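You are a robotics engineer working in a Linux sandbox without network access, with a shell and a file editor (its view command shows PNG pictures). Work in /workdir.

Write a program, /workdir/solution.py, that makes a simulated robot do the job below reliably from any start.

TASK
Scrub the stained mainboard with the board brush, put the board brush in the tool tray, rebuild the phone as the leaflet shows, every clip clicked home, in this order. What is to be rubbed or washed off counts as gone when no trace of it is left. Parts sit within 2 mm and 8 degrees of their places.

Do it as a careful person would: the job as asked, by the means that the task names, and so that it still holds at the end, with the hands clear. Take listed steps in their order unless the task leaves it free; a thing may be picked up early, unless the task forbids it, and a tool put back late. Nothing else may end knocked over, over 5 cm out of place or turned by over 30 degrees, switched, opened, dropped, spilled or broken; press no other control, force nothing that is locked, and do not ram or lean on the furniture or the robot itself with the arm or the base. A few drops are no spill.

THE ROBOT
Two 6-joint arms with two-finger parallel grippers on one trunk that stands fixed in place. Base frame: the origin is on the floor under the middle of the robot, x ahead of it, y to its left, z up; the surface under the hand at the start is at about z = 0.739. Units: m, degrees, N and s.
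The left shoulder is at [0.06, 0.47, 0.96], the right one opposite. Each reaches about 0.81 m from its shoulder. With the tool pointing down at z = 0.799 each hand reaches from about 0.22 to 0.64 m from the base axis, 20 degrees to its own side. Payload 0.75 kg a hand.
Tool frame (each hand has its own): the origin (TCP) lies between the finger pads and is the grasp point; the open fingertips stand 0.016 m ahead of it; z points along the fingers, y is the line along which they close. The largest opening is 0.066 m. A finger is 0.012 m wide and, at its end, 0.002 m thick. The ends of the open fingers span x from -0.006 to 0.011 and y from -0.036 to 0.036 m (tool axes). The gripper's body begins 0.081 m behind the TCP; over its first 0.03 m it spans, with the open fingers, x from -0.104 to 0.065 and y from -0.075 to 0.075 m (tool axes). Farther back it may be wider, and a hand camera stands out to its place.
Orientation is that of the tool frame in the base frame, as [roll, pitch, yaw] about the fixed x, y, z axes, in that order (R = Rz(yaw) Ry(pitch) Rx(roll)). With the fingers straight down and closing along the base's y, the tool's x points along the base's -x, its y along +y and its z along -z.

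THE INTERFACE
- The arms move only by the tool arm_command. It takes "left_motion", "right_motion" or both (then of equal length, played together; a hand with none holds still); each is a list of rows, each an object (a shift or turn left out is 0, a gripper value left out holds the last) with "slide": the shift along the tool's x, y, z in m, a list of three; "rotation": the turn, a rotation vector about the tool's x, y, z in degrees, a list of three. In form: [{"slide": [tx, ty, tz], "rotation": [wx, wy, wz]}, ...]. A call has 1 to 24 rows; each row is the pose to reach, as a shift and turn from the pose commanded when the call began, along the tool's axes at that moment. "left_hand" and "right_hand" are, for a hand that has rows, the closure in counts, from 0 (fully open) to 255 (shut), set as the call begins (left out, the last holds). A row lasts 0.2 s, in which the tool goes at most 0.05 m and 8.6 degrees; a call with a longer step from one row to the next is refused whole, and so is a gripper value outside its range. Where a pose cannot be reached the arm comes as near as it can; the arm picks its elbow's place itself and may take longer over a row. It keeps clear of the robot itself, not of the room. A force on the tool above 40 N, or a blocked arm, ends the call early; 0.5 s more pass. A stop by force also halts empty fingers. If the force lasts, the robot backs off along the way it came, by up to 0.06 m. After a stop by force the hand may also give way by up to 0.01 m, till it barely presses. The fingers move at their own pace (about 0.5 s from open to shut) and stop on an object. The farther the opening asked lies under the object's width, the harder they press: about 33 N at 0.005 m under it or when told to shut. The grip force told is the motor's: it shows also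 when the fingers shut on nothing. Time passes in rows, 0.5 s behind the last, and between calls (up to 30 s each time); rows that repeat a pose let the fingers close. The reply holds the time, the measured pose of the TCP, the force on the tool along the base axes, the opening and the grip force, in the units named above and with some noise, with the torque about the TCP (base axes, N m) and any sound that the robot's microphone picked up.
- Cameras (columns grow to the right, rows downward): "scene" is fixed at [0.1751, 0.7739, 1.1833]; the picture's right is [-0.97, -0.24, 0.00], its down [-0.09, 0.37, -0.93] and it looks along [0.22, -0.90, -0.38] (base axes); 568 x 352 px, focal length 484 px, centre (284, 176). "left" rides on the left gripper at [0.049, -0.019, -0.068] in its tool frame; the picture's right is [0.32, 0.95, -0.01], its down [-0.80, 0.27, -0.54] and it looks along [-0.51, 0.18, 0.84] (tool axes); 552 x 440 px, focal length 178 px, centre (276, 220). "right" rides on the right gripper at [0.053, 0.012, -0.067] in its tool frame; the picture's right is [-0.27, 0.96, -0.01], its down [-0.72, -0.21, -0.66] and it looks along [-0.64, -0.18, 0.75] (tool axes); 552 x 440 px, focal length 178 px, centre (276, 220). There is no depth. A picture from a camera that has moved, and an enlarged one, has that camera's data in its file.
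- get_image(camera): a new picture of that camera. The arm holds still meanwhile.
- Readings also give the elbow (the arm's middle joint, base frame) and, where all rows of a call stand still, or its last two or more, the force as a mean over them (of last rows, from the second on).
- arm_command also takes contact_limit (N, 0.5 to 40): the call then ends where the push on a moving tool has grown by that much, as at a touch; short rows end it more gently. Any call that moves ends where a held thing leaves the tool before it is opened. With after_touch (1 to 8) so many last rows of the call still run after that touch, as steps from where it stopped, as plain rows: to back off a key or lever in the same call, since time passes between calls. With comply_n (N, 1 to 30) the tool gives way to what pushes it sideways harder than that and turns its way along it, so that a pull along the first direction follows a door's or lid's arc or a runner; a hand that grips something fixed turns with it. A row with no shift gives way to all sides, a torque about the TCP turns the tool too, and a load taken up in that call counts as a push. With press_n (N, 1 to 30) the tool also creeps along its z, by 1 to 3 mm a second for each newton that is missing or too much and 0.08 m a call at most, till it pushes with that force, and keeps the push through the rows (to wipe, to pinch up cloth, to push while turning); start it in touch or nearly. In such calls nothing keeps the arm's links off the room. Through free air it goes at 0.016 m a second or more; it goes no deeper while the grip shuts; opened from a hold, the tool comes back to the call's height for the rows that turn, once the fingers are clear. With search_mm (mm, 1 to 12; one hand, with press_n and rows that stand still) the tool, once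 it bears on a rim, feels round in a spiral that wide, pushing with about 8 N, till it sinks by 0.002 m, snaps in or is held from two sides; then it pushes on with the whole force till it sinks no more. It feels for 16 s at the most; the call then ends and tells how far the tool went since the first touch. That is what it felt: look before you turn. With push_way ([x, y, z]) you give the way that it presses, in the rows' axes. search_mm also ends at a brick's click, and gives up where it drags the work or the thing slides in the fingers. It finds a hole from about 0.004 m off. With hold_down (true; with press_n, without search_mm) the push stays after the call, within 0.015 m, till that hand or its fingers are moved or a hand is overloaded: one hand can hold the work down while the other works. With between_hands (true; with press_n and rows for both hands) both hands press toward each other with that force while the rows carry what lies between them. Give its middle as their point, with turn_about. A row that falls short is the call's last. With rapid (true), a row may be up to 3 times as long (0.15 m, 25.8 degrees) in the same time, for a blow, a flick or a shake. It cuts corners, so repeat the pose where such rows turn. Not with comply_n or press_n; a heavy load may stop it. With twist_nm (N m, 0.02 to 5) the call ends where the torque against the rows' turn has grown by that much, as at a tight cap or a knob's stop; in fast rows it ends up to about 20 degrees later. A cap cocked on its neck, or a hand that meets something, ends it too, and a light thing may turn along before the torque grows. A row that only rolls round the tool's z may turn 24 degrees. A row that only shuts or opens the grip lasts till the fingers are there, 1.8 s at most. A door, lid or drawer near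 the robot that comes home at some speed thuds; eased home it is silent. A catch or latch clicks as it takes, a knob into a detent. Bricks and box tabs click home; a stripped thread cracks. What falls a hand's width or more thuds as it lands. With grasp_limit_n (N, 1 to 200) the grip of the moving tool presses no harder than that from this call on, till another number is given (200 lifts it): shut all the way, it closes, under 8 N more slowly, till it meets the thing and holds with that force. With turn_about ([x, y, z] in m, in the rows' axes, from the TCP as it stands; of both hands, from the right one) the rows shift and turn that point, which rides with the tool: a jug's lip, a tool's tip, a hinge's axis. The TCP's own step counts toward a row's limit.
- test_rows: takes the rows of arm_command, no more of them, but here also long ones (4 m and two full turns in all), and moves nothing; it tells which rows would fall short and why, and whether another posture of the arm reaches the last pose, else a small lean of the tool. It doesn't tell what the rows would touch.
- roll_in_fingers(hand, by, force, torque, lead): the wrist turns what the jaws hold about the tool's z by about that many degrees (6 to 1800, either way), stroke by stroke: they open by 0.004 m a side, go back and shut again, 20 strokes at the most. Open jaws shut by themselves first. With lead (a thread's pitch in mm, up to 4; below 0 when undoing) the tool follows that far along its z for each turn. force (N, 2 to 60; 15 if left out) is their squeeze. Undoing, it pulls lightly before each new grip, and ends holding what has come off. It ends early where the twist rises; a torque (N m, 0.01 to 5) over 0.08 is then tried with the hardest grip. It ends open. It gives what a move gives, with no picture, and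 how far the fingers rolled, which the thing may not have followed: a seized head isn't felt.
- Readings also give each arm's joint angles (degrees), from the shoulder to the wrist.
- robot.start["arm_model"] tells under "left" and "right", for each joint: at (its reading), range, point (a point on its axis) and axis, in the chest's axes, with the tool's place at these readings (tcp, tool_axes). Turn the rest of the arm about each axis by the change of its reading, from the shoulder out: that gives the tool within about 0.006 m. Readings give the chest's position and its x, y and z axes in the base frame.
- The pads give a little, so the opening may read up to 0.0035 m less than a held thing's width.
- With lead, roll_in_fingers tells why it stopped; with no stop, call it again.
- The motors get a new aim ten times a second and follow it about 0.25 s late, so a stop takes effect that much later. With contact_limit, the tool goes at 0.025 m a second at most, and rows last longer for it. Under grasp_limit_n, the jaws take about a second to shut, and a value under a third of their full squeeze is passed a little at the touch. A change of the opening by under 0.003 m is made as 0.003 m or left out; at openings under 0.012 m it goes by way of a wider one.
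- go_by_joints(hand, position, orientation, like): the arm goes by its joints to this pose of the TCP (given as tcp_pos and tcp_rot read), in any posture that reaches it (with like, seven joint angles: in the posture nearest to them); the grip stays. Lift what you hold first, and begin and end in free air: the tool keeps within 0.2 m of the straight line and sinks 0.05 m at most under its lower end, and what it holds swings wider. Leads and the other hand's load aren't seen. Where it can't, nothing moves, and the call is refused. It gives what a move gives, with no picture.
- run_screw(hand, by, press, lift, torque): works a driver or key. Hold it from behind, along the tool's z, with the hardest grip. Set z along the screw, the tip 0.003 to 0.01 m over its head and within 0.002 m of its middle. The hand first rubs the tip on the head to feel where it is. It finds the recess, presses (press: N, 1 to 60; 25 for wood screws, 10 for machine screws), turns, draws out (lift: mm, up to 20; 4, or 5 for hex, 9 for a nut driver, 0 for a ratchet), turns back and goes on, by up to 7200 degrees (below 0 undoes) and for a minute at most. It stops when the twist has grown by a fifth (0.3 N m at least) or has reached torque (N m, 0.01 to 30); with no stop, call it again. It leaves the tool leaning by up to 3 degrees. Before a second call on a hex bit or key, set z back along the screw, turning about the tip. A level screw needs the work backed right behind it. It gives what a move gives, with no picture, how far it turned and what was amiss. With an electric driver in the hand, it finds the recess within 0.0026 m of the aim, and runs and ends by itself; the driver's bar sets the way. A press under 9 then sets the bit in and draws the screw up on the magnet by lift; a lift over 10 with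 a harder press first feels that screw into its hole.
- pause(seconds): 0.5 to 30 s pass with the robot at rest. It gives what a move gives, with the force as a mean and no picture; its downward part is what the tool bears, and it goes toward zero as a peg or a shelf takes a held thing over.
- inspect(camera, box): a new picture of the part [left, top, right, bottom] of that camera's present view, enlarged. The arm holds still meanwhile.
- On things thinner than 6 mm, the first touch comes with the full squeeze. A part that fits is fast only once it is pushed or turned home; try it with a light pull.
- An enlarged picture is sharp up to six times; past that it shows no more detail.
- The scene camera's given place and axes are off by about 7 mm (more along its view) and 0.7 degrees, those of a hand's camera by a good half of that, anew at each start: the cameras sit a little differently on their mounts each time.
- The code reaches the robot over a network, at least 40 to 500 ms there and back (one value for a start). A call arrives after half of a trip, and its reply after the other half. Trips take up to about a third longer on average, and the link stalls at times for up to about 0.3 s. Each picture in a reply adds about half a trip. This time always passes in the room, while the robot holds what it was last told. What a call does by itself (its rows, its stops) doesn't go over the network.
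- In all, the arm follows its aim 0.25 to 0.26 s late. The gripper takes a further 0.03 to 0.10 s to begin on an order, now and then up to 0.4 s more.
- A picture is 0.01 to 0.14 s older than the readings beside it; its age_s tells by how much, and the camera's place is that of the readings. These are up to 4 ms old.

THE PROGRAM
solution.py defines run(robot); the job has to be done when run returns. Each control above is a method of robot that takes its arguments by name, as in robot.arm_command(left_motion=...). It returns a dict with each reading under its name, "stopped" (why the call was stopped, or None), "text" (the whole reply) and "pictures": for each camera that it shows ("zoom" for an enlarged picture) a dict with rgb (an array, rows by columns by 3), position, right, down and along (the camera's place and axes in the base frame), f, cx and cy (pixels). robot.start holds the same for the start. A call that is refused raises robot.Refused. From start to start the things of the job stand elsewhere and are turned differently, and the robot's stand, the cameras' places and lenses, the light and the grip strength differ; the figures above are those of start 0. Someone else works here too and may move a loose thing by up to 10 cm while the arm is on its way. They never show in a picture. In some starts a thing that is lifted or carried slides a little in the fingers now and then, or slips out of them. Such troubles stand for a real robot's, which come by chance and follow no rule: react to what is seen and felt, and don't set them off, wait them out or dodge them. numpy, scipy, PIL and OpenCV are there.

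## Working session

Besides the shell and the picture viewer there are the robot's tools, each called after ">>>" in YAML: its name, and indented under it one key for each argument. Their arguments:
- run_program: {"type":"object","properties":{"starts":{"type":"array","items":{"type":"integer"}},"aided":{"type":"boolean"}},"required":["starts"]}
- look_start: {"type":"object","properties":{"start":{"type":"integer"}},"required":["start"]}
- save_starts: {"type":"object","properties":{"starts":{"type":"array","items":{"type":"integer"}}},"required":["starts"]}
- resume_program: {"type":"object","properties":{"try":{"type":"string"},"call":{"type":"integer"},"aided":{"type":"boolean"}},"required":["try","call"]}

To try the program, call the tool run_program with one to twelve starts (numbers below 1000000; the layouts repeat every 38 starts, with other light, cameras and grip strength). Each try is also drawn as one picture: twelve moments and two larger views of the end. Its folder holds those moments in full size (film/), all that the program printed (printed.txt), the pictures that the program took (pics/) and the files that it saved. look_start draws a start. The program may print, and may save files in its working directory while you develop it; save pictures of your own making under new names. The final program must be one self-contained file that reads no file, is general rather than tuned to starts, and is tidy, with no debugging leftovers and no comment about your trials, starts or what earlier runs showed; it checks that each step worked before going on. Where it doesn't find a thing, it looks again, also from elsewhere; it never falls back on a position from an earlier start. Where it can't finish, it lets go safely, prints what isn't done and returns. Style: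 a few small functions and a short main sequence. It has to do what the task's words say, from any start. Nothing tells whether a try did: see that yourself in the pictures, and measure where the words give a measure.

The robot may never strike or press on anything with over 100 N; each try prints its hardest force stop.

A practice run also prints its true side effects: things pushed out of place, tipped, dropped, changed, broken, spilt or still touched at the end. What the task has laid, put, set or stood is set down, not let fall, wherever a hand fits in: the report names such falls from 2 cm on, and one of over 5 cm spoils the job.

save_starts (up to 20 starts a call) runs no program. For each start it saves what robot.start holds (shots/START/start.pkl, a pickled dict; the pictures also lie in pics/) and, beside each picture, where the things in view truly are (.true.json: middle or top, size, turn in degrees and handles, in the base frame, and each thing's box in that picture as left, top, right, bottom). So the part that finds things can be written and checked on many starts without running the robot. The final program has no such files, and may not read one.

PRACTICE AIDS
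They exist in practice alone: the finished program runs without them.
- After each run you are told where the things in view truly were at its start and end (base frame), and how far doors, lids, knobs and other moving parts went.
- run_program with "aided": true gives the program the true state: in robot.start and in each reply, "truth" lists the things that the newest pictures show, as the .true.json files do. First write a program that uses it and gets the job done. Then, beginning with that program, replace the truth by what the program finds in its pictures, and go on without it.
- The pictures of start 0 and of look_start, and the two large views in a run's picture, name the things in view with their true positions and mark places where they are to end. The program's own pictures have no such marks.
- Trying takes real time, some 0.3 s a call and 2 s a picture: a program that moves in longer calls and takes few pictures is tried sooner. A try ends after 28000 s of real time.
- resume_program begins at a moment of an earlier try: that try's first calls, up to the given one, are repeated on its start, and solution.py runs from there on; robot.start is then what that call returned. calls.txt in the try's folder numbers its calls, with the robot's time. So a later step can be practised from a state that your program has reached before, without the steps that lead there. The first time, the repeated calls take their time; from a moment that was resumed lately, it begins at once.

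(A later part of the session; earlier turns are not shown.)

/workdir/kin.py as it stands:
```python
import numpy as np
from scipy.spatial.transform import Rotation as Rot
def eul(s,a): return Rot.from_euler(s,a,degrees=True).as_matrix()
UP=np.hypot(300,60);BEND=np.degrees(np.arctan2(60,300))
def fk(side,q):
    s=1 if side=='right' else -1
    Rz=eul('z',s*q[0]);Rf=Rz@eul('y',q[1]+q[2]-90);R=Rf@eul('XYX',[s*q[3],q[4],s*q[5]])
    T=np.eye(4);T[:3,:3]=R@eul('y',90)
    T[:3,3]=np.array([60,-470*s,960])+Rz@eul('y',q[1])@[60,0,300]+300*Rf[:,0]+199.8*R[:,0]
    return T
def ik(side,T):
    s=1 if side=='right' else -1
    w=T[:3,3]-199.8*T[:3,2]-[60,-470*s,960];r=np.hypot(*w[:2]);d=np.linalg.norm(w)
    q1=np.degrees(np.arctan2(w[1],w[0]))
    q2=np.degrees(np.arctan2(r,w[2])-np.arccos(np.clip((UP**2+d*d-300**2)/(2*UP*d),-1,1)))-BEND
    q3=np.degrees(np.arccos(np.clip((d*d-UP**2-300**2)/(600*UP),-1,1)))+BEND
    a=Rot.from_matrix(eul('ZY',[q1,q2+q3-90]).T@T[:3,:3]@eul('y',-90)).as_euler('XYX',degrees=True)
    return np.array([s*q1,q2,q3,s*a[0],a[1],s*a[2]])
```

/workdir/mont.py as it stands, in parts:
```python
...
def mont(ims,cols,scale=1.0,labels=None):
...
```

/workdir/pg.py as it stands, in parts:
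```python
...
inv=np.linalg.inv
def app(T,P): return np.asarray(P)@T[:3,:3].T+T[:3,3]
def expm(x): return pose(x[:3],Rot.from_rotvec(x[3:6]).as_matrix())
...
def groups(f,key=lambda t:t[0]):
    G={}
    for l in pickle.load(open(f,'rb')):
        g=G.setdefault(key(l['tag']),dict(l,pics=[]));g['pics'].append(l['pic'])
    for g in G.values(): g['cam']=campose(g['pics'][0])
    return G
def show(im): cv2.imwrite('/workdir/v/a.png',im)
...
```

```bash
cd /workdir && cat pg.py geo.py mont.py truth.py
```

```text
"""offline photogrammetry helpers (mm)"""
import numpy as np,cv2,pickle
from scipy.spatial.transform import Rotation as Rot
from mont import mont
np.set_printoptions(precision=2,suppress=True,linewidth=170)
def pose(p=(0,0,0),R=None,yaw=0):
    T=np.eye(4);T[:3,:3]=Rot.from_euler('z',yaw,degrees=True).as_matrix() if R is None else R;T[:3,3]=p;return T
inv=np.linalg.inv
def app(T,P): return np.asarray(P)@T[:3,:3].T+T[:3,3]
def expm(x): return pose(x[:3],Rot.from_rotvec(x[3:6]).as_matrix())
def logm(T): return np.r_[T[:3,3],Rot.from_matrix(T[:3,:3]).as_rotvec(degrees=True)]
def campose(p):
    R=Rot.from_matrix(np.stack([p['right'],p['down'],p['along']],1)).as_matrix()
    return pose(p['position']*1000,R)
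def sample(pics,uv):
    sh=uv.shape[:-1];uv=uv.reshape(-1,uv.shape[-2],2)
    out=np.zeros(uv.shape[:2]+(3,),np.float32);F=np.zeros(uv.shape[:2])
    for p in sorted(pics,key=lambda p:p['f']):
        h,w=p['rgb'].shape[:2]
        x=(uv[...,0]*p['f']+p['cx']-.5).astype(np.float32);y=(uv[...,1]*p['f']+p['cy']-.5).astype(np.float32)
        ok=(x>1)&(y>1)&(x<w-2)&(y<h-2)
        out[ok]=cv2.remap(p['rgb'].astype(np.float32),x,y,cv2.INTER_CUBIC)[ok];F[ok]=p['f']
    return out.reshape(sh+(3,)),F.reshape(sh)
def ortho(pics,T,x0,x1,y0,y1,z,res,grid=0,gain=1):
    xs=np.arange(x0,x1,res)+res/2;ys=np.arange(y1,y0,-res)-res/2
    X=np.stack([*np.meshgrid(xs,ys),np.full((len(ys),len(xs)),z)],-1)
    C=app(T,X);im=sample(pics,C[...,:2]/np.maximum(C[...,2:],1e-3))[0]
    im=np.ascontiguousarray((255*(np.clip(im,0,255)/255)**(1/gain)).astype(np.uint8)[...,::-1])
    if grid:
        for x in np.arange(np.ceil(x0/grid)*grid,x1,grid):
            for y in np.arange(np.ceil(y0/grid)*grid,y1,grid):
                cv2.circle(im,(int((x-x0)/res),int((y1-y)/res)),1,(0,255,0),-1)
            cv2.putText(im,'%g'%x,(int((x-x0)/res)-10,10),0,.38,(0,0,255),1)
        for y in np.arange(np.ceil(y0/grid)*grid,y1,grid): cv2.putText(im,'%g'%y,(0,int((y1-y)/res)+4),0,.38,(0,0,255),1)
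    return im
def groups(f,key=lambda t:t[0]):
    G={}
    for l in pickle.load(open(f,'rb')):
        g=G.setdefault(key(l['tag']),dict(l,pics=[]));g['pics'].append(l['pic'])
    for g in G.values(): g['cam']=campose(g['pics'][0])
    return G
def show(im): cv2.imwrite('/workdir/v/a.png',im)
from scipy.ndimage import gaussian_filter1d
def rect(x0,x1,y0,y1,r=0):
    if r==0: return np.array([[x1,y1],[x0,y1],[x0,y0],[x1,y0]],float)
    a=np.radians(np.arange(4)[:,None]*90+np.linspace(0,90,5))
    return (rect(x0+r,x1-r,y0+r,y1-r)[:,None]+r*np.stack([np.cos(a),np.sin(a)],-1)).reshape(-1,2)
def box(w,h,r=0,x=0,y=0): return rect(x-w/2,x+w/2,y-h/2,y+h/2,r)
def disc(d,x=0,y=0):
    a=np.arange(32)*np.pi/16
    return np.stack([x+d/2*np.cos(a),y+d/2*np.sin(a)],-1)
class Model:
    """prisms: (outline or [outline,hole..], z0, z1, colour)"""
    RES=0.05
    def __init__(s,prisms,step=1.0,counts=None,paint=True):
        s.prisms=prisms;P=[];D=[];s.counts=[];own=[];k=0
        for j,(o,z0,z1,c) in enumerate(prisms):
            for ring in (o if isinstance(o,list) else [o]):
                d=np.roll(ring,-1,0)-ring;L=np.linalg.norm(d,axis=1)
                n=np.maximum(1,np.round(L/step)).astype(int) if counts is None else counts[k]
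                s.counts.append(n);k+=1
                i=np.repeat(np.arange(len(n)),n);t=(np.arange(len(i))-np.repeat(np.cumsum(n)-n,n)+.5)/n[i]
                for z in ((z1,) if z0 is None else (z1,z0)):
                    P.append(np.c_[ring[i]+t[:,None]*d[i],np.full(len(i),z)]);D.append(np.c_[d[i]/L[i,None],np.zeros(len(i))]);own.append(np.full(len(i),j))
        s.P=np.concatenate(P);s.D=np.concatenate(D);s.own=np.concatenate(own)
        if not paint: return
        s.lo=s.P.min(0)-[1,1,0];s.hi=s.P.max(0)+[1,1,0]
        s.lab=np.zeros(np.ceil((s.hi-s.lo)[1::-1]/s.RES).astype(int),np.uint8)
        for j in np.argsort([p[2] for p in prisms],kind='stable'):
            o=prisms[j][0]
            cv2.fillPoly(s.lab,[np.round((r-s.lo[:2])/s.RES*16).astype(np.int32) for r in (o if isinstance(o,list) else [o])],int(j+1),shift=4)
        s.top=np.array([-1e3]+[p[2] for p in prisms]);s.col=np.array([[np.nan]*3]+[[np.nan]*3 if p[3] is None else np.log(np.array(p[3])*np.ones(3)+12.) for p in prisms])
    def label(s,X):
        i=np.round((X[...,:2]-s.lo[:2])/s.RES).astype(int)
        return s.lab[np.clip(i[...,1],0,s.lab.shape[0]-1),np.clip(i[...,0],0,s.lab.shape[1]-1)]
    def cast(s,eye,X):
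        z=np.unique(np.r_[np.arange(s.lo[2],s.hi[2],0.2),s.top[1:]])[::-1]
        Q=eye+(X-eye)[:,None]*((z-eye[2])/(X[:,2:]-eye[2]))[...,None]
        l=s.label(Q);hit=s.top[l]>=z-1e-6;k=hit.argmax(1);i=np.arange(len(X))
        l=np.where(hit.any(1),l[i,k],0)
        return l,(l>0)&(s.top[l]>z[k]+1e-3),np.where(l>0,z[k],-1e3)
    def visible(s,eye):
        n=np.cross(s.P-eye,s.D);n/=np.linalg.norm(n,axis=1)[:,None]
        (la,sa,za),(lb,sb,zb)=s.cast(eye,s.P-.15*n),s.cast(eye,s.P+.15*n)
        ok=((la!=lb)|(sa!=sb))&(np.abs(np.maximum(za,zb)-s.P[:,2])<.7)&(np.minimum(za,zb)<s.P[:,2]+.05)&~(sa&sb)
        return ok,n,s.col[lb]-s.col[la]
def prep(pics):
    for p in pics:
        if 'log' not in p: p['log']=np.log(cv2.GaussianBlur(p['rgb'].astype(np.float32),(0,0),.7)+12)
def gradients(pics,C,n,d,reach,step,width=.3):
    """colour gradient (per edge width) along n for camera-frame points C"""
    prep(pics);s=np.arange(-round(reach/step),round(reach/step)+1)*step
    X=C[:,None,None]+n[:,None,None]*s[None,:,None,None]+d[:,None,None]*np.linspace(-width,width,3)[None,None,:,None]
    uv=X[...,:2]/np.maximum(X[...,2:],1)
    out=np.zeros((len(C),len(s),3),np.float32);F=np.zeros(len(C))
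    for p in sorted(pics,key=lambda p:-p['f']):
        h,w=p['rgb'].shape[:2];px=(uv*p['f']+[p['cx']-.5,p['cy']-.5]).astype(np.float32)
        ok=((px>1)&(px<[w-2,h-2])).all((1,2,3))&(F==0)
        if ok.any():
            out[ok]=cv2.remap(p['log'],px[ok].reshape(ok.sum(),-1,2),None,cv2.INTER_LINEAR).reshape(ok.sum(),len(s),3,3).mean(2);F[ok]=p['f']
    lin=gaussian_filter1d(np.exp(out),1.2,axis=1,order=1,mode='nearest')*3
    return s,gaussian_filter1d(out,1.2,axis=1,order=1,mode='nearest')*3,F,lin
def scores(M,pics,T,reach,step,hide=None):
    ok,n,dc=M.visible(inv(T)[:3,3]);C=app(T,M.P)
    if hide is not None: ok&=~hide(C)
    i=np.flatnonzero(ok);n=n[i]@T[:3,:3].T;dc=dc[i]
    s,g,F,lin=gradients(pics,C[i],n,M.D[i]@T[:3,:3].T,reach,step)
    m=np.linalg.norm(g,axis=2);L=np.linalg.norm(dc,axis=1)
    known=np.nan_to_num(L)>.5
    cos=np.einsum('nsc,nc->ns',g,np.nan_to_num(dc))/(m*np.nan_to_num(L)[:,None]+1e-9)
    pol=np.where(known[:,None],np.clip(cos*1.5+.3,0,1),1)
    sc=m**2/(m**2+.2**2)*pol
    k=F>0
    return i[k],C[i][k],n[k],s,sc[k],(np.linalg.norm(lin,axis=2)*pol)[k],F[k]
def peaks(s,sc,m,sig):
    pk=np.zeros_like(sc,bool);pk[:,1:-1]=(m[:,1:-1]>m[:,:-2])&(m[:,1:-1]>=m[:,2:])
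    v=np.where(pk,sc*np.sqrt(m/(m.max(1,keepdims=True)+1e-9)),0)*np.exp(-.5*(s/sig)**2);k=np.clip(v.argmax(1),1,len(s)-2);i=np.arange(len(k))
    a,b,c=m[i,k-1],m[i,k],m[i,k+1]
    return s[k]+np.clip(.5*(a-c)/(a-2*b+c-1e-9),-1,1)*(s[1]-s[0]),np.where(pk[i,k],sc[i,k],0)
def slide(M,pics,T,reach,step,turns=(0,),hide=None):
    i,C,n,s,sc,m,F=scores(M,pics,T,reach*1.3,step,hide)
    no=n@T[:3,:3];J=np.c_[no[:,:2],np.cross(M.P[i],no)[:,2]]
    a=np.arange(-reach,reach+1e-6,step*1.5);X=np.stack(np.meshgrid(a,a,np.radians(turns)),-1).reshape(-1,3)
    sub=np.arange(0,len(i),max(1,len(i)//600))
    k=np.clip(np.round(X@J[sub].T/step).astype(int)+len(s)//2,0,len(s)-1)
    x=X[sc[sub,k].sum(1).argmax()]
    return T@expm([x[0],x[1],0,0,0,x[2]])
def refine(M,pics,T,reaches=(3,2,2,1.2,1.2,.8,.5,.5),hide=None,prior=(10,10,10,.1,.1,.1)):
    T0=T
    for r in reaches:
        i,C,n,s,sc,m,F=scores(M,pics,T,r,max(.06,r/12),hide)
        e,w=peaks(s,sc,m,r/1.5)
        no=n@T[:3,:3];J=np.c_[no,np.cross(M.P[i],no)];x=np.zeros(6)
        d=logm(inv(T0)@T);d[3:]=np.radians(d[3:]);Pr=np.diag(1/np.array(prior,float)**2)*(r*.6)**2
        for _ in range(6):
            W=w/(1+((e-J@x)/(r/4))**2)**2
            x=np.linalg.solve(J.T@(J*W[:,None])+Pr,J.T@(W*e)-Pr@d)
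        T=T@expm(x)
    return T,W.mean()
def bundle(fn,par,views,free,reaches=(1.5,1,.7,.5,.4),step=1.,prior=(10,10,10,.1,.1,.1),verbose=True):
    """views: dicts with pics,T(cam<-obj),optional hide. fits par[free] and all T"""
    for r in reaches:
        M=Model(fn(**par),step)
        dP=np.stack([(Model(fn(**{**par,k:par[k]+.01}),counts=M.counts,paint=False).P-M.P)/.01 for k in free],-1)
        rows=[];E=[];Wt=[];nf=len(free)
        for v,g in enumerate(views):
            i,C,n,s,sc,m,F=scores(M,g['pics'],g['T'],r,max(.05,r/12),g.get('hide'))
            e,w=peaks(s,sc,m,r/1.5);no=n@g['T'][:3,:3]
            J=np.zeros((len(i),nf+6*len(views)),np.float32);J[:,:nf]=np.einsum('nc,nck->nk',no,dP[i]);J[:,nf+6*v:nf+6*v+6]=np.c_[no,np.cross(M.P[i],no)]
            rows.append(J);E.append(e);Wt.append(w*np.clip(F/C[:,2]/5,0,1)**2)
        J=np.concatenate(rows).astype(float);e=np.concatenate(E);w=np.concatenate(Wt);x=np.zeros(J.shape[1])
        Pr=np.diag(np.r_[np.ones(nf)*.3,np.tile(.1/np.array(prior,float)**2,len(views))])
        for _ in range(5):
            W=w/(1+((e-J@x)/(r/3))**2)**2
            x=np.linalg.solve(J.T@(J*W[:,None])+Pr,J.T@(W*e))
        for k,d in zip(free,x): par[k]+=d
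        for v,g in enumerate(views): g['T']=g['T']@expm(x[nf+6*v:nf+6*v+6])
    if verbose: print('rms %.3f'%np.sqrt((W*(e-J@x)**2).sum()/W.sum()),', '.join('%s=%.2f'%(k,par[k]) for k in free))
    return par
def overlay(M,p,T,k=1,hide=None,gain=1):
    im=cv2.resize((255*(p['rgb'][...,::-1]/255.)**(1/gain)).astype(np.uint8),None,fx=k,fy=k,interpolation=cv2.INTER_CUBIC)
    ok=M.visible(inv(T)[:3,3])[0];C=app(T,M.P)
    if hide is not None: ok&=~hide(C)
    C=C[ok&(C[:,2]>5)]
    for u in (C[:,:2]/C[:,2:]*p['f']+[p['cx'],p['cy']])*k-.5:
        u=np.round(u).astype(int)
        if 0<=u[0]<im.shape[1] and 0<=u[1]<im.shape[0]: im[u[1],u[0]]=(0,255,0)
    return im
from pg import *
FLOOR=3.4
def frame():
    l=[(box(193.3,109.3,1),None,-.1,70),(box(147,65,3.5),None,FLOOR,130),([box(152,70,6),box(147,65,3.5)],None,8.8,45),(rect(-52,-32,-22,6),None,FLOOR+.02,(210,125,65)),(rect(-20,46,-19,-9),None,FLOOR+.02,230),(rect(-20,46,17,27),None,FLOOR+.02,230)]
    l+=[(disc(5.9,a*89,b*47),None,.9,170) for a in (-1,1) for b in (-1,1)]
    l+=[(np.array([[61,36],[77,36],[77,20],[82,20],[82,41],[61,41.]])*[a,b],-.1,6.5,(170,115,55)) for a in (-1,1) for b in (-1,1)]
    for x,y,w,h in ((-63.5,22,14,14),(-48,22,12,12),(-67,6.5,9,9),(-67,-8,8.5,15),(-67,-24,11,11)):
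        l.append(([box(w+2,h+2,0,x,y),box(w,h,0,x,y)],FLOOR,FLOOR+1.8,35))
    l+=[(rect(*r),FLOOR,FLOOR+2.4,35) for r in ((-60.3,-59.3,-32.5,12.8),(-25.55,-24.55,-25,32.5),(51,52,-25,32.5),(-25,51,-25,-24),(52,73.5,3.5,4.5))]
    return l
import sys,cv2,numpy as np
def mont(ims,cols,scale=1.0,labels=None):
    h=max(i.shape[0] for i in ims);w=max(i.shape[1] for i in ims)
    rows=(len(ims)+cols-1)//cols
    out=np.zeros((rows*h,cols*w,3),np.uint8)
    for k,i in enumerate(ims):
        if i.ndim==2: i=cv2.cvtColor(i,cv2.COLOR_GRAY2BGR)
        out[k//cols*h:k//cols*h+i.shape[0],k%cols*w:k%cols*w+i.shape[1]]=i
    if scale!=1: out=cv2.resize(out,None,fx=scale,fy=scale,interpolation=cv2.INTER_AREA if scale<1 else cv2.INTER_CUBIC)
    if labels:
        for k,l in enumerate(labels):
            o=(int(k%cols*w*scale)+2,int(k//cols*h*scale)+12)
            cv2.putText(out,str(l),o,0,0.42,(0,0,0),3);cv2.putText(out,str(l),o,0,0.42,(0,255,255),1)
    return out
if __name__=='__main__':
    cols=int(sys.argv[1]);sc=float(sys.argv[2]);fs=sys.argv[3:]
    cv2.imwrite('/workdir/v/a.png',mont([cv2.imread(f) for f in fs],cols,sc,[f.split('/')[-1][:-4] for f in fs]))
import json,collections,numpy as np
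def things(s):
    th={}
    for c in ['scene','left','right']:
        for t in json.load(open(f'shots/{s}/pics/000_{c}.true.json'))['things']:
            th[t['name']]=t
    return th
```

```bash
cd /workdir && sed -n 88,120p solution.py; ls runs runs/012_start36 | head -60; python3 mont.py 3 1 start0/pics/000_scene.png start0/pics/000_left.png start0/pics/000_right.png
```

```text
def dump(name): pickle.dump(LOG,open(name,'wb'));pickle.dump(MOVES,open('moves.pkl','wb'))
def run(robot):
  try:
    TR={t['name']:t for t in robot.start['truth']}
    L=Arm(robot,'left');R=Arm(robot,'right')
    R.go(pose([330,-400,950],aim(0)))
    def view(A,c,yaw,lean,dist,tol=None):
        S=np.array([60,470 if A.side=='left' else -470]);rad=np.degrees(np.arctan2(*(c[:2]-S)[::-1]))
        T=pose(c,aim(rad+yaw,lean))@pose([-8,0,-dist])
        while ik(A.side,T)[1]>67: T[:2,3]-=5*np.array([np.cos(np.radians(rad)),np.sin(np.radians(rad))])
        lead=A.lead.copy();A.go(T,tol);A.lead=lead
    for A,names in ((L,['stained mainboard','charging board','loudspeaker','fingerprint sensor','selfie camera','earpiece','coin motor','main camera','wide camera','board brush','phone frame']),(R,['flat battery','link ribbon','board shield','camera bezel','back cover','phone frame'])):
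      for k,(yaw,lean) in enumerate(((0,10),(-120,0),(-30,-10),(60,15),(150,-10))):
        for n in names[::1 if k%2==0 else -1]:
            if n not in TR: continue
            c=np.array(TR[n]['centre'])*1000;sz=max(TR[n]['size'])*1000
            view(A,c,yaw,lean,55 if sz<100 else 90,None)
            r=robot.get_image(camera=A.side);TR.update({t['name']:t for t in r['truth']})
            keep(((n,k,A.side),0),A,r['pictures'][A.side],truth=TR[n])
            for x in ((0,) if sz<100 else (-50,0,50)):
                keep(((n,k,A.side),1),A,A.zoom(app(pose(c,yaw=TR[n]['yaw']),[x,0,0]),min(sz*1.2+20,105)))
      c=np.array(TR['charging board' if A is L else 'link ribbon']['centre'])*1000
      view(A,c,0,0,90)
      for g in (0,64,128,192,224,255):
        A.play([A.qc]*3,grip=g);print(g,A.open)
        keep((('fingers',g,A.side),0),A,A.pic())
        for y in (-1,1): keep((('fingers',g,A.side),1),A,A.zoom(app(A.T,[0,y*A.open/2,8]),35))
      A.play([A.qc]*3,grip=128)
      A.go(pose([380,400 if A is L else -400,900],aim(0)))
    pickle.dump(TR,open('truth.pkl','wb'))
  finally: dump('parts.pkl')
runs:
003_start1
004_start8
005_start0
006_start0
007_start35
008_start35
009_start36
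010_start36
010_start7
011_start7
012_start36

runs/012_start36:
calls.txt
film
film.png
moves.pkl
parts.pkl
pics
printed.txt
solution.py
truth.pkl
```

View /workdir/v/a.png

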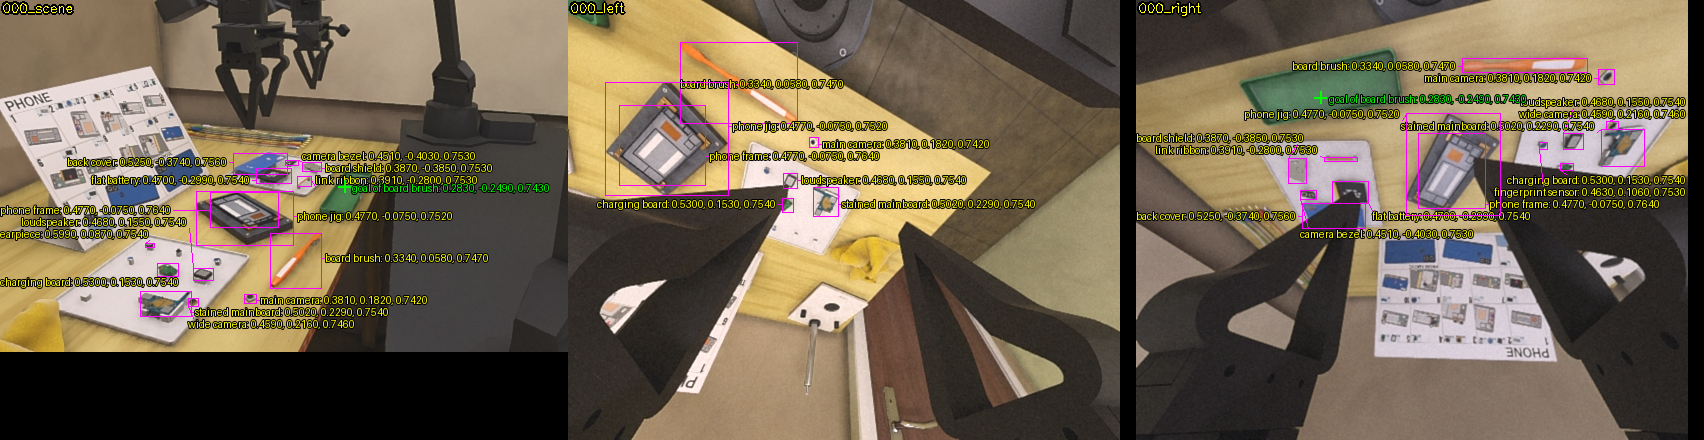

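```bash
cd /workdir && cat > b1.py <<'E'
from pg import *
import sys
G=groups('runs/012_start36/parts.pkl')
names=sys.argv[1].split(',');ks=[int(k) for k in sys.argv[2].split(',')]
ims=[];lab=[]
for n in names:
    for (nn,k,side),g in G.items():
        if n in nn and k in ks:
            ims.append(g['pics'][1][ 'rgb'][...,::-1]);lab.append((n,k))
show(mont(ims,len(ks) if len(ks)>1 else 3,float(sys.argv[3]),lab))
TR=pickle.load(open('runs/012_start36/truth.pkl','rb'))
if len(sys.argv)>4:
  for t in TR.values(): print(t)
E
python3 b1.py mainboard,charging,loudsp 0,1,2,3 .8 1
```

```text
{'name': 'board brush', 'centre': [0.294, 0.141, 0.752], 'size': [0.179, 0.015, 0.016], 'yaw': -71.0, 'tilt': 0, 'foot_top_z': [0.744, 0.76]}
{'name': 'stained mainboard', 'centre': [0.403, 0.383, 0.759], 'size': [0.059, 0.064, 0.003], 'yaw': -81.0, 'tilt': 0, 'foot_top_z': [0.757, 0.761]}
{'name': 'tool tray', 'centre': [0.35, -0.09, 0.755], 'size': [0.247, 0.061, 0.021], 'yaw': -78.0, 'tilt': 0, 'foot_top_z': [0.744, 0.765]}
{'name': 'charging board', 'centre': [0.458, 0.316, 0.759], 'size': [0.02, 0.035, 0.004], 'yaw': -66.0, 'tilt': 0, 'foot_top_z': [0.757, 0.761]}
{'name': 'flat battery', 'centre': [0.532, -0.136, 0.759], 'size': [0.074, 0.055, 0.005], 'yaw': 81.0, 'tilt': 0, 'foot_top_z': [0.757, 0.762]}
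{'name': 'wide camera', 'centre': [0.373, 0.448, 0.757], 'size': [0.011, 0.011, 0.006], 'yaw': 52.0, 'tilt': 0, 'foot_top_z': [0.754, 0.761]}
{'name': 'loudspeaker', 'centre': [0.395, 0.308, 0.759], 'size': [0.02, 0.027, 0.005], 'yaw': -56.0, 'tilt': 0, 'foot_top_z': [0.757, 0.762]}
{'name': 'link ribbon', 'centre': [0.453, -0.137, 0.758], 'size': [0.066, 0.006, 0.002], 'yaw': 93.0, 'tilt': 0, 'foot_top_z': [0.757, 0.759]}
{'name': 'board shield', 'centre': [0.494, -0.242, 0.758], 'size': [0.032, 0.06, 0.001], 'yaw': 88.0, 'tilt': 0, 'foot_top_z': [0.757, 0.758]}
{'name': 'fingerprint sensor', 'centre': [0.401, 0.251, 0.758], 'size': [0.012, 0.012, 0.002], 'yaw': -81.0, 'tilt': 0, 'foot_top_z': [0.757, 0.759]}
{'name': 'back cover', 'centre': [0.614, -0.186, 0.761], 'size': [0.15, 0.068, 0.002], 'yaw': 83.0, 'tilt': 0, 'foot_top_z': [0.76, 0.762]}
{'name': 'camera bezel', 'centre': [0.551, -0.243, 0.758], 'size': [0.034, 0.019, 0.002], 'yaw': 85.0, 'tilt': 0, 'foot_top_z': [0.757, 0.759]}
{'name': 'phone frame', 'centre': [0.474, 0.069, 0.769], 'size': [0.152, 0.07, 0.009], 'yaw': -105.0, 'tilt': 0, 'foot_top_z': [0.764, 0.773]}
{'name': 'phone jig', 'centre': [0.474, 0.069, 0.757], 'size': [0.194, 0.11, 0.026], 'yaw': -105.0, 'tilt': 0, 'foot_top_z': [0.744, 0.771]}
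{'name': 'small parts tray', 'centre': [0.456, 0.341, 0.752], 'size': [0.24, 0.22, 0.015], 'yaw': -81.0, 'tilt': 0, 'foot_top_z': [0.744, 0.759]}
{'name': 'earpiece', 'centre': [0.538, 0.273, 0.759], 'size': [0.008, 0.014, 0.004], 'yaw': -81.0, 'tilt': 0, 'foot_top_z': [0.757, 0.761]}
{'name': 'selfie camera', 'centre': [0.532, 0.324, 0.759], 'size': [0.008, 0.008, 0.005], 'yaw': 78.0, 'tilt': 0, 'foot_top_z': [0.757, 0.762]}
{'name': 'screen cloth', 'centre': [0.489, 0.589, 0.766], 'corners': [[0.41, 0.554, 0.753], [0.522, 0.49, 0.751], [0.589, 0.616, 0.751], [0.393, 0.641, 0.745]], 'top_z': 0.811, 'own_corners': [[0.589, 0.616, 0.751], [0.547, 0.628, 0.746], [0.393, 0.641, 0.745], [0.522, 0.49, 0.751]], 'lies_open': 0.24}
{'name': 'coin motor', 'centre': [0.481, 0.267, 0.759], 'size': [0.01, 0.01, 0.004], 'yaw': 92.0, 'tilt': 0, 'foot_top_z': [0.757, 0.761]}
{'name': 'main camera', 'centre': [0.545, 0.198, 0.747], 'size': [0.013, 0.013, 0.007], 'yaw': 24.0, 'tilt': 0, 'foot_top_z': [0.744, 0.751]}
{'name': 'phone leaflet', 'centre': [0.74, 0.105, 0.877], 'size': [0.42, 0.193, 0.265], 'yaw': -77.0, 'tilt': 0, 'foot_top_z': [0.744, 1.01]}
{'name': 'large parts tray', 'centre': [0.541, -0.187, 0.753], 'size': [0.239, 0.239, 0.017], 'yaw': -87.0, 'tilt': 0, 'foot_top_z': [0.744, 0.761]}
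{'name': 'red banana plug', 'centre': [0.61, -0.393, 0.749], 'size': [0.009, 0.009, 0.042], 'yaw': 100.0, 'tilt': 90, 'foot_top_z': [0.744, 0.754]}
{'name': 'yellow banana plug', 'centre': [0.614, -0.413, 0.749], 'size': [0.009, 0.009, 0.042], 'yaw': 100.0, 'tilt': 90, 'foot_top_z': [0.744, 0.754]}
{'name': 'grey barrel plug', 'centre': [0.63, -0.351, 0.749], 'size': [0.009, 0.009, 0.034], 'yaw': 90.0, 'tilt': 90, 'foot_top_z': [0.744, 0.754]}
```

View /workdir/v/a.png

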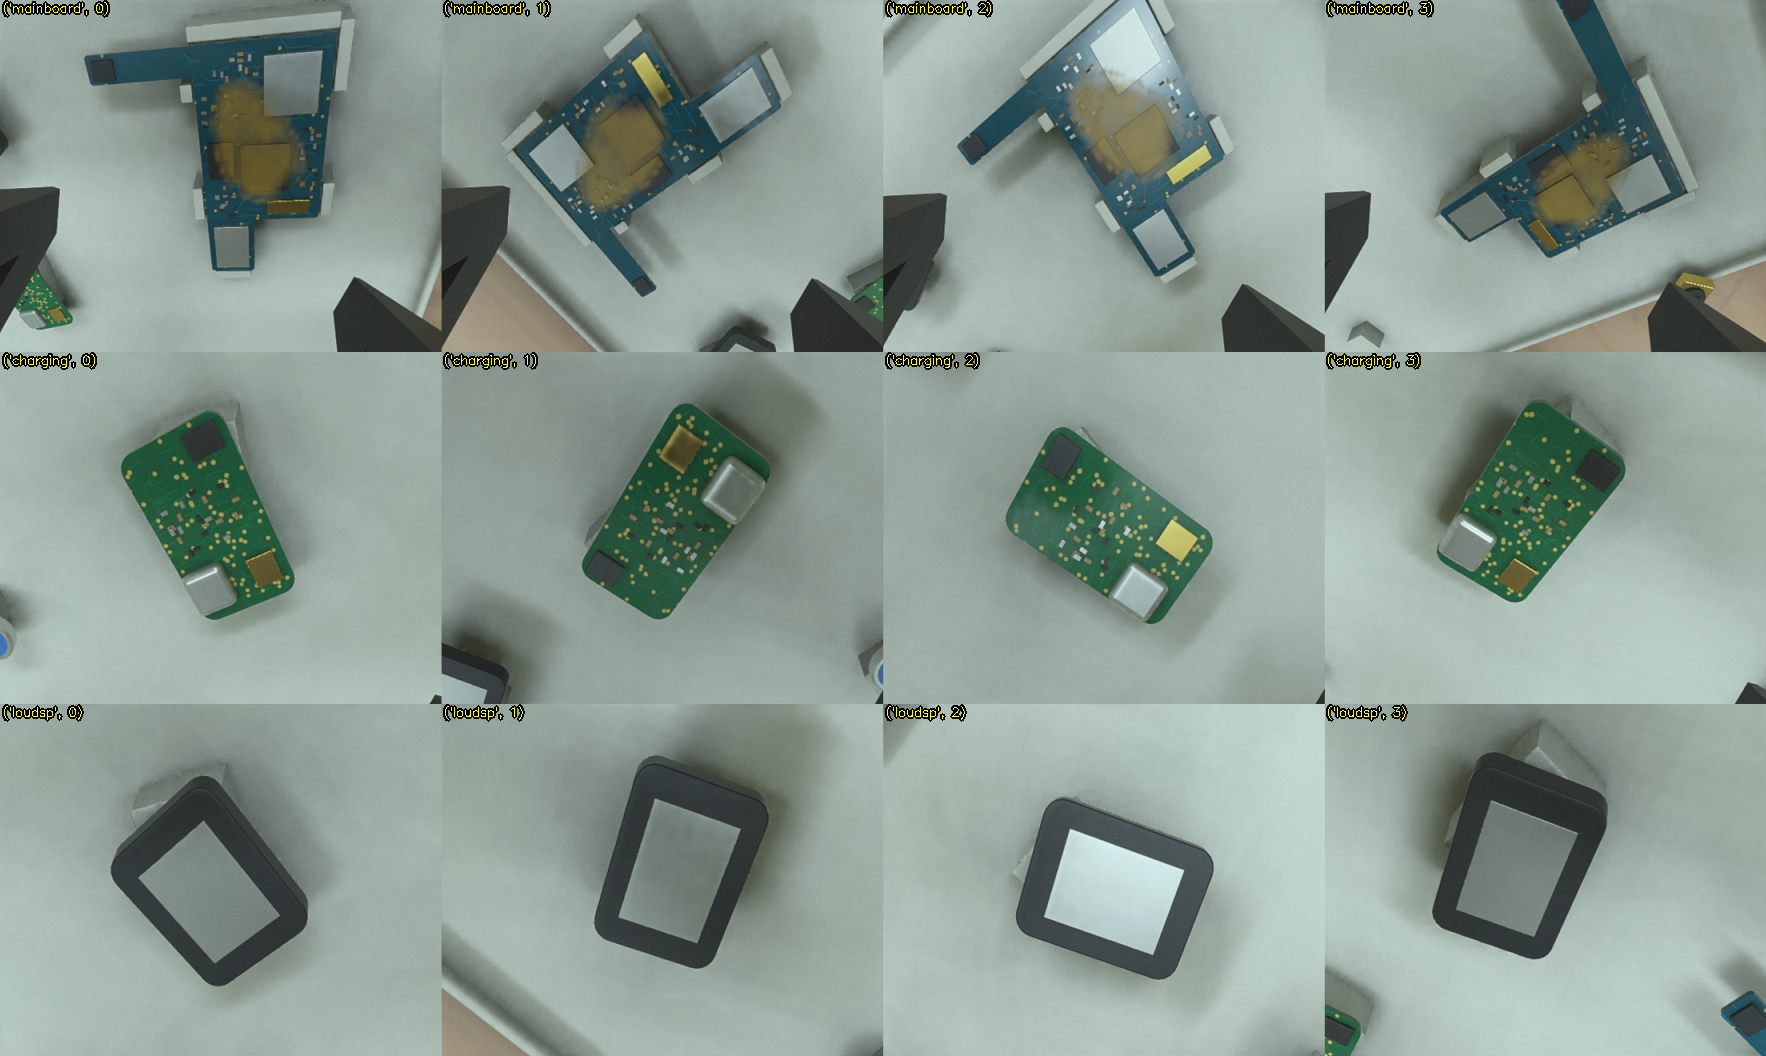

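```bash
cd /workdir && cat > b2.py <<'E'
from pg import *
G=groups('runs/012_start36/parts.pkl')
ims=[];lab=[]
for n in 'fingerprint,selfie,earp,coin,main c,wide c'.split(','):
    for (nn,k,side),g in G.items():
        if n in nn:
            im=g['pics'][1]['rgb'][...,::-1]
            ims.append(im);lab.append((n,k))
show(mont(ims,5,.56,lab))
E
python3 b2.py
```

```text
(no output)
```

View /workdir/v/a.png

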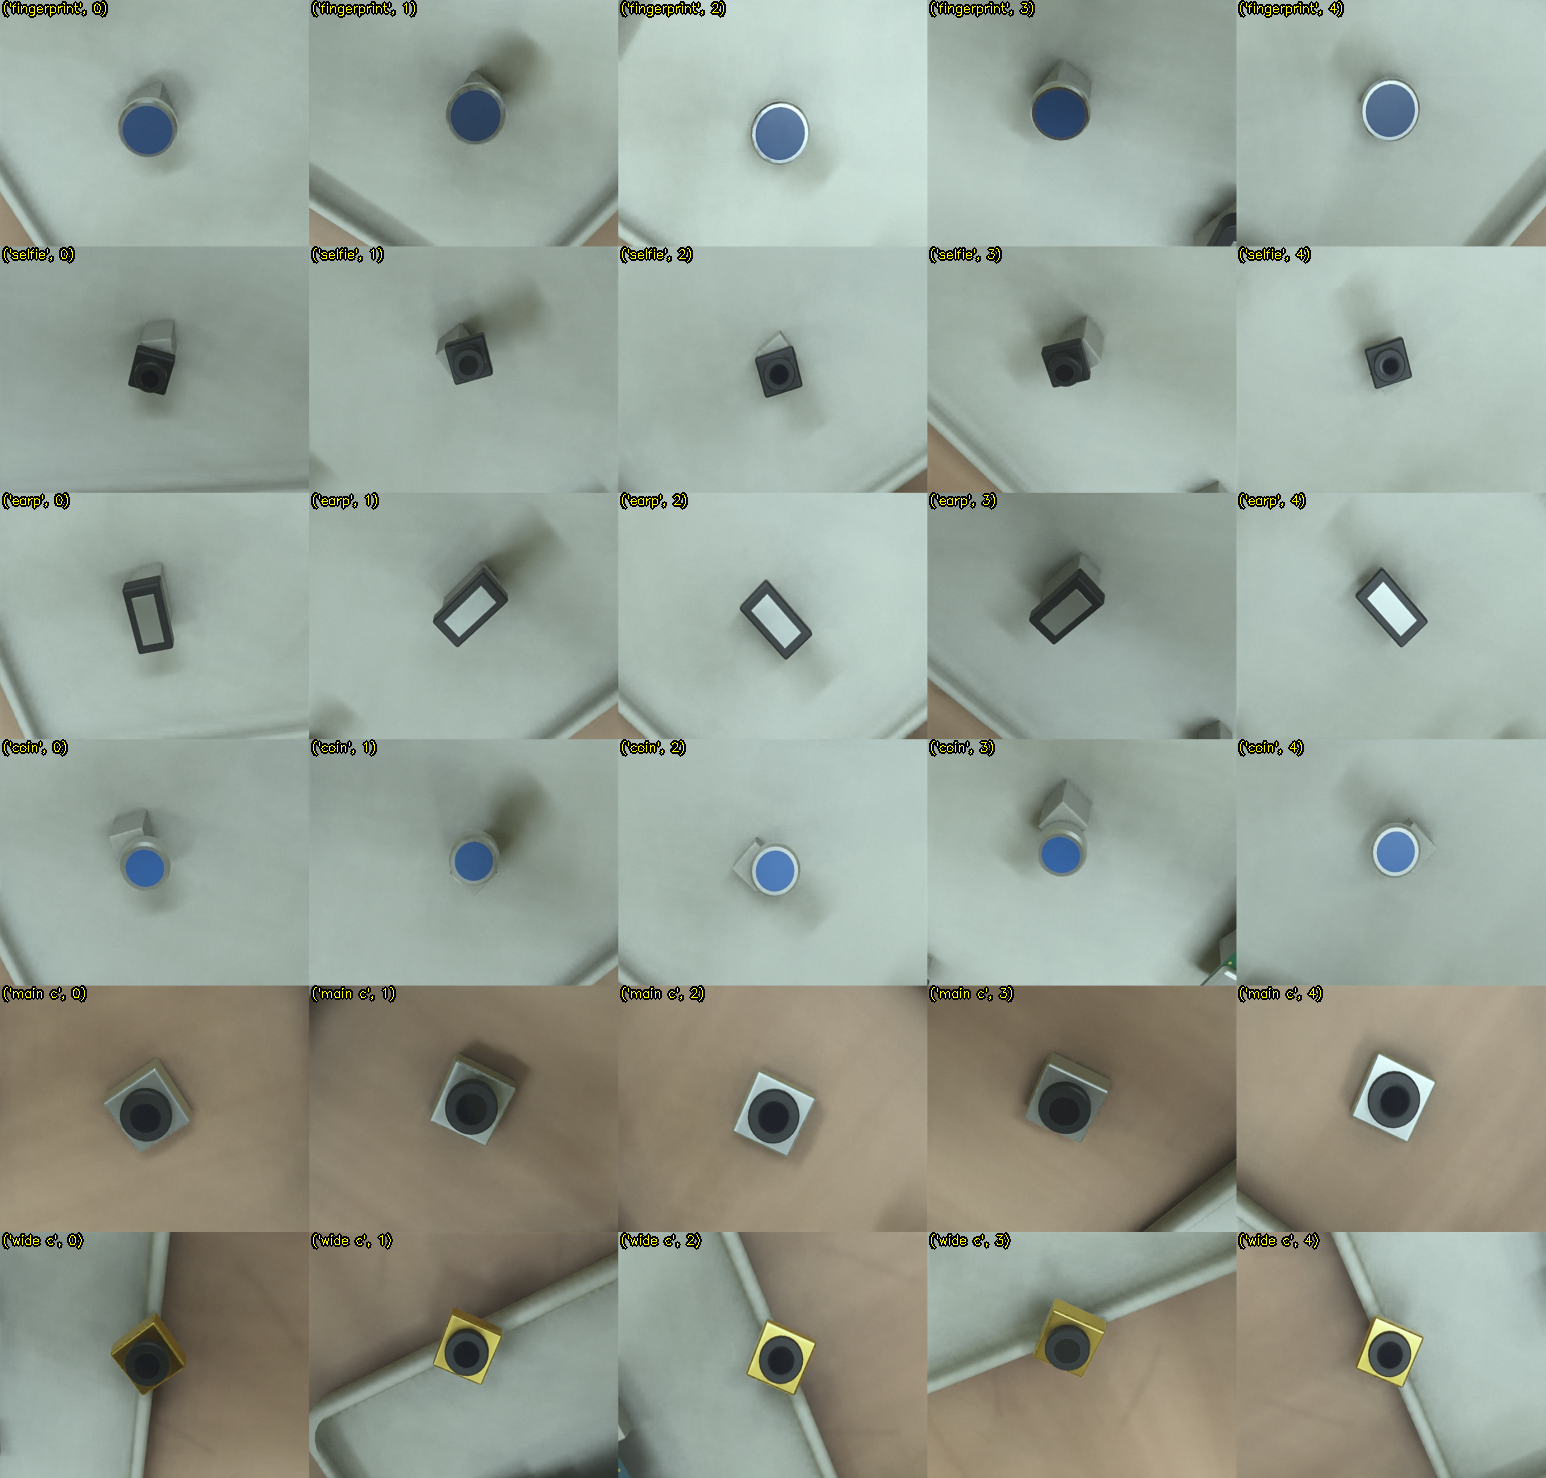

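```bash
cd /workdir && cat > b3.py <<'E'
from pg import *
from kin import fk
from scipy.optimize import least_squares
G=groups('runs/012_start36/parts.pkl')
TR=pickle.load(open('runs/012_start36/truth.pkl','rb'))
C={'fingerprint sensor':[(147,130),(475,116),(780,133),(1060,113),(1390,110)],
'selfie camera':[(150,379),(468,363),(779,374),(1065,373),(1390,366)],
'earpiece':[(148,620),(469,611),(776,622),(1066,613),(1392,609)],
'coin motor':[(145,868),(473,861),(775,871),(1060,855),(1395,852)],
'main camera':[(146,1116),(470,1110),(773,1117),(1064,1111),(1394,1101)],
'wide camera':[(147,1366),(466,1354),(781,1361),(1067,1350),(1390,1355)]}
obs=[]
for r,(n,l) in enumerate(C.items()):
    for k,u in enumerate(l):
        g=G[n,k,'left'];p=g['pics'][1];u=np.array(u)/.56-[552*k,440*r]
        obs.append((r,g,(u-[p['cx'],p['cy']])/p['f'],np.r_[TR[n]['centre'][:2],TR[n]['foot_top_z'][1]]*1000))
X=inv(g['Tt'])@g['cam']
def cam(x,g): return fk('left',g['q']+x[:6])@X@expm(np.r_[x[6:9],np.radians(x[9:12])])
def res(x):
    out=[]
    for r,g,u,P in obs:
        c=app(inv(cam(x,g)),P+x[12+3*r:15+3*r]);out+=list((c[:2]-u*c[2])/.2)
    return np.r_[out,x[:6]/3,x[6:9]/4,x[9:12]/.5,x[12:]/.3]
s=least_squares(res,np.zeros(30));print(s.x[:12],s.x[12:]);print(s.fun[:60]*.2)
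np.save('v/cal_left36.npy',s.x[:12])
ims=[];lab=[]
for n in 'batt,ribbon,shield,bezel'.split(','):
    for (nn,k,side),g in G.items():
        if n in nn and k<4:
            ims.append(g['pics'][1]['rgb'][...,::-1]);lab.append((n,k))
show(mont(ims,4,.75,lab))
E
python3 b3.py
```

```text
[-0.62  0.02 -0.34  1.38  0.96 -3.75  0.68 -0.17  2.46  0.2  -0.18 -0.05] [ 0.62 -0.5  -0.11 -0.29  0.77  0.39 -0.46  0.34  0.1  -0.14 -0.54  0.07 -0.66  0.18 -0.07 -0.33 -0.03 -0.06]
[-0.2  -0.16 -0.13 -0.16 -0.19  0.03  0.08  0.27  0.03  0.12 -0.02 -0.34  0.12  0.22  0.16  0.3   0.17 -0.11 -0.14 -0.27 -0.02 -0.09  0.15 -0.01  0.04  0.11  0.02  0.
 -0.02 -0.07 -0.29 -0.1   0.   -0.27 -0.07  0.23  0.4   0.17 -0.15  0.01 -0.28  0.14  0.05 -0.11  0.37  0.26  0.17 -0.14  0.03  0.13  0.05 -0.54  0.2  -0.15 -0.33  0.01
 -0.3   0.62  0.09 -0.1 ]
```

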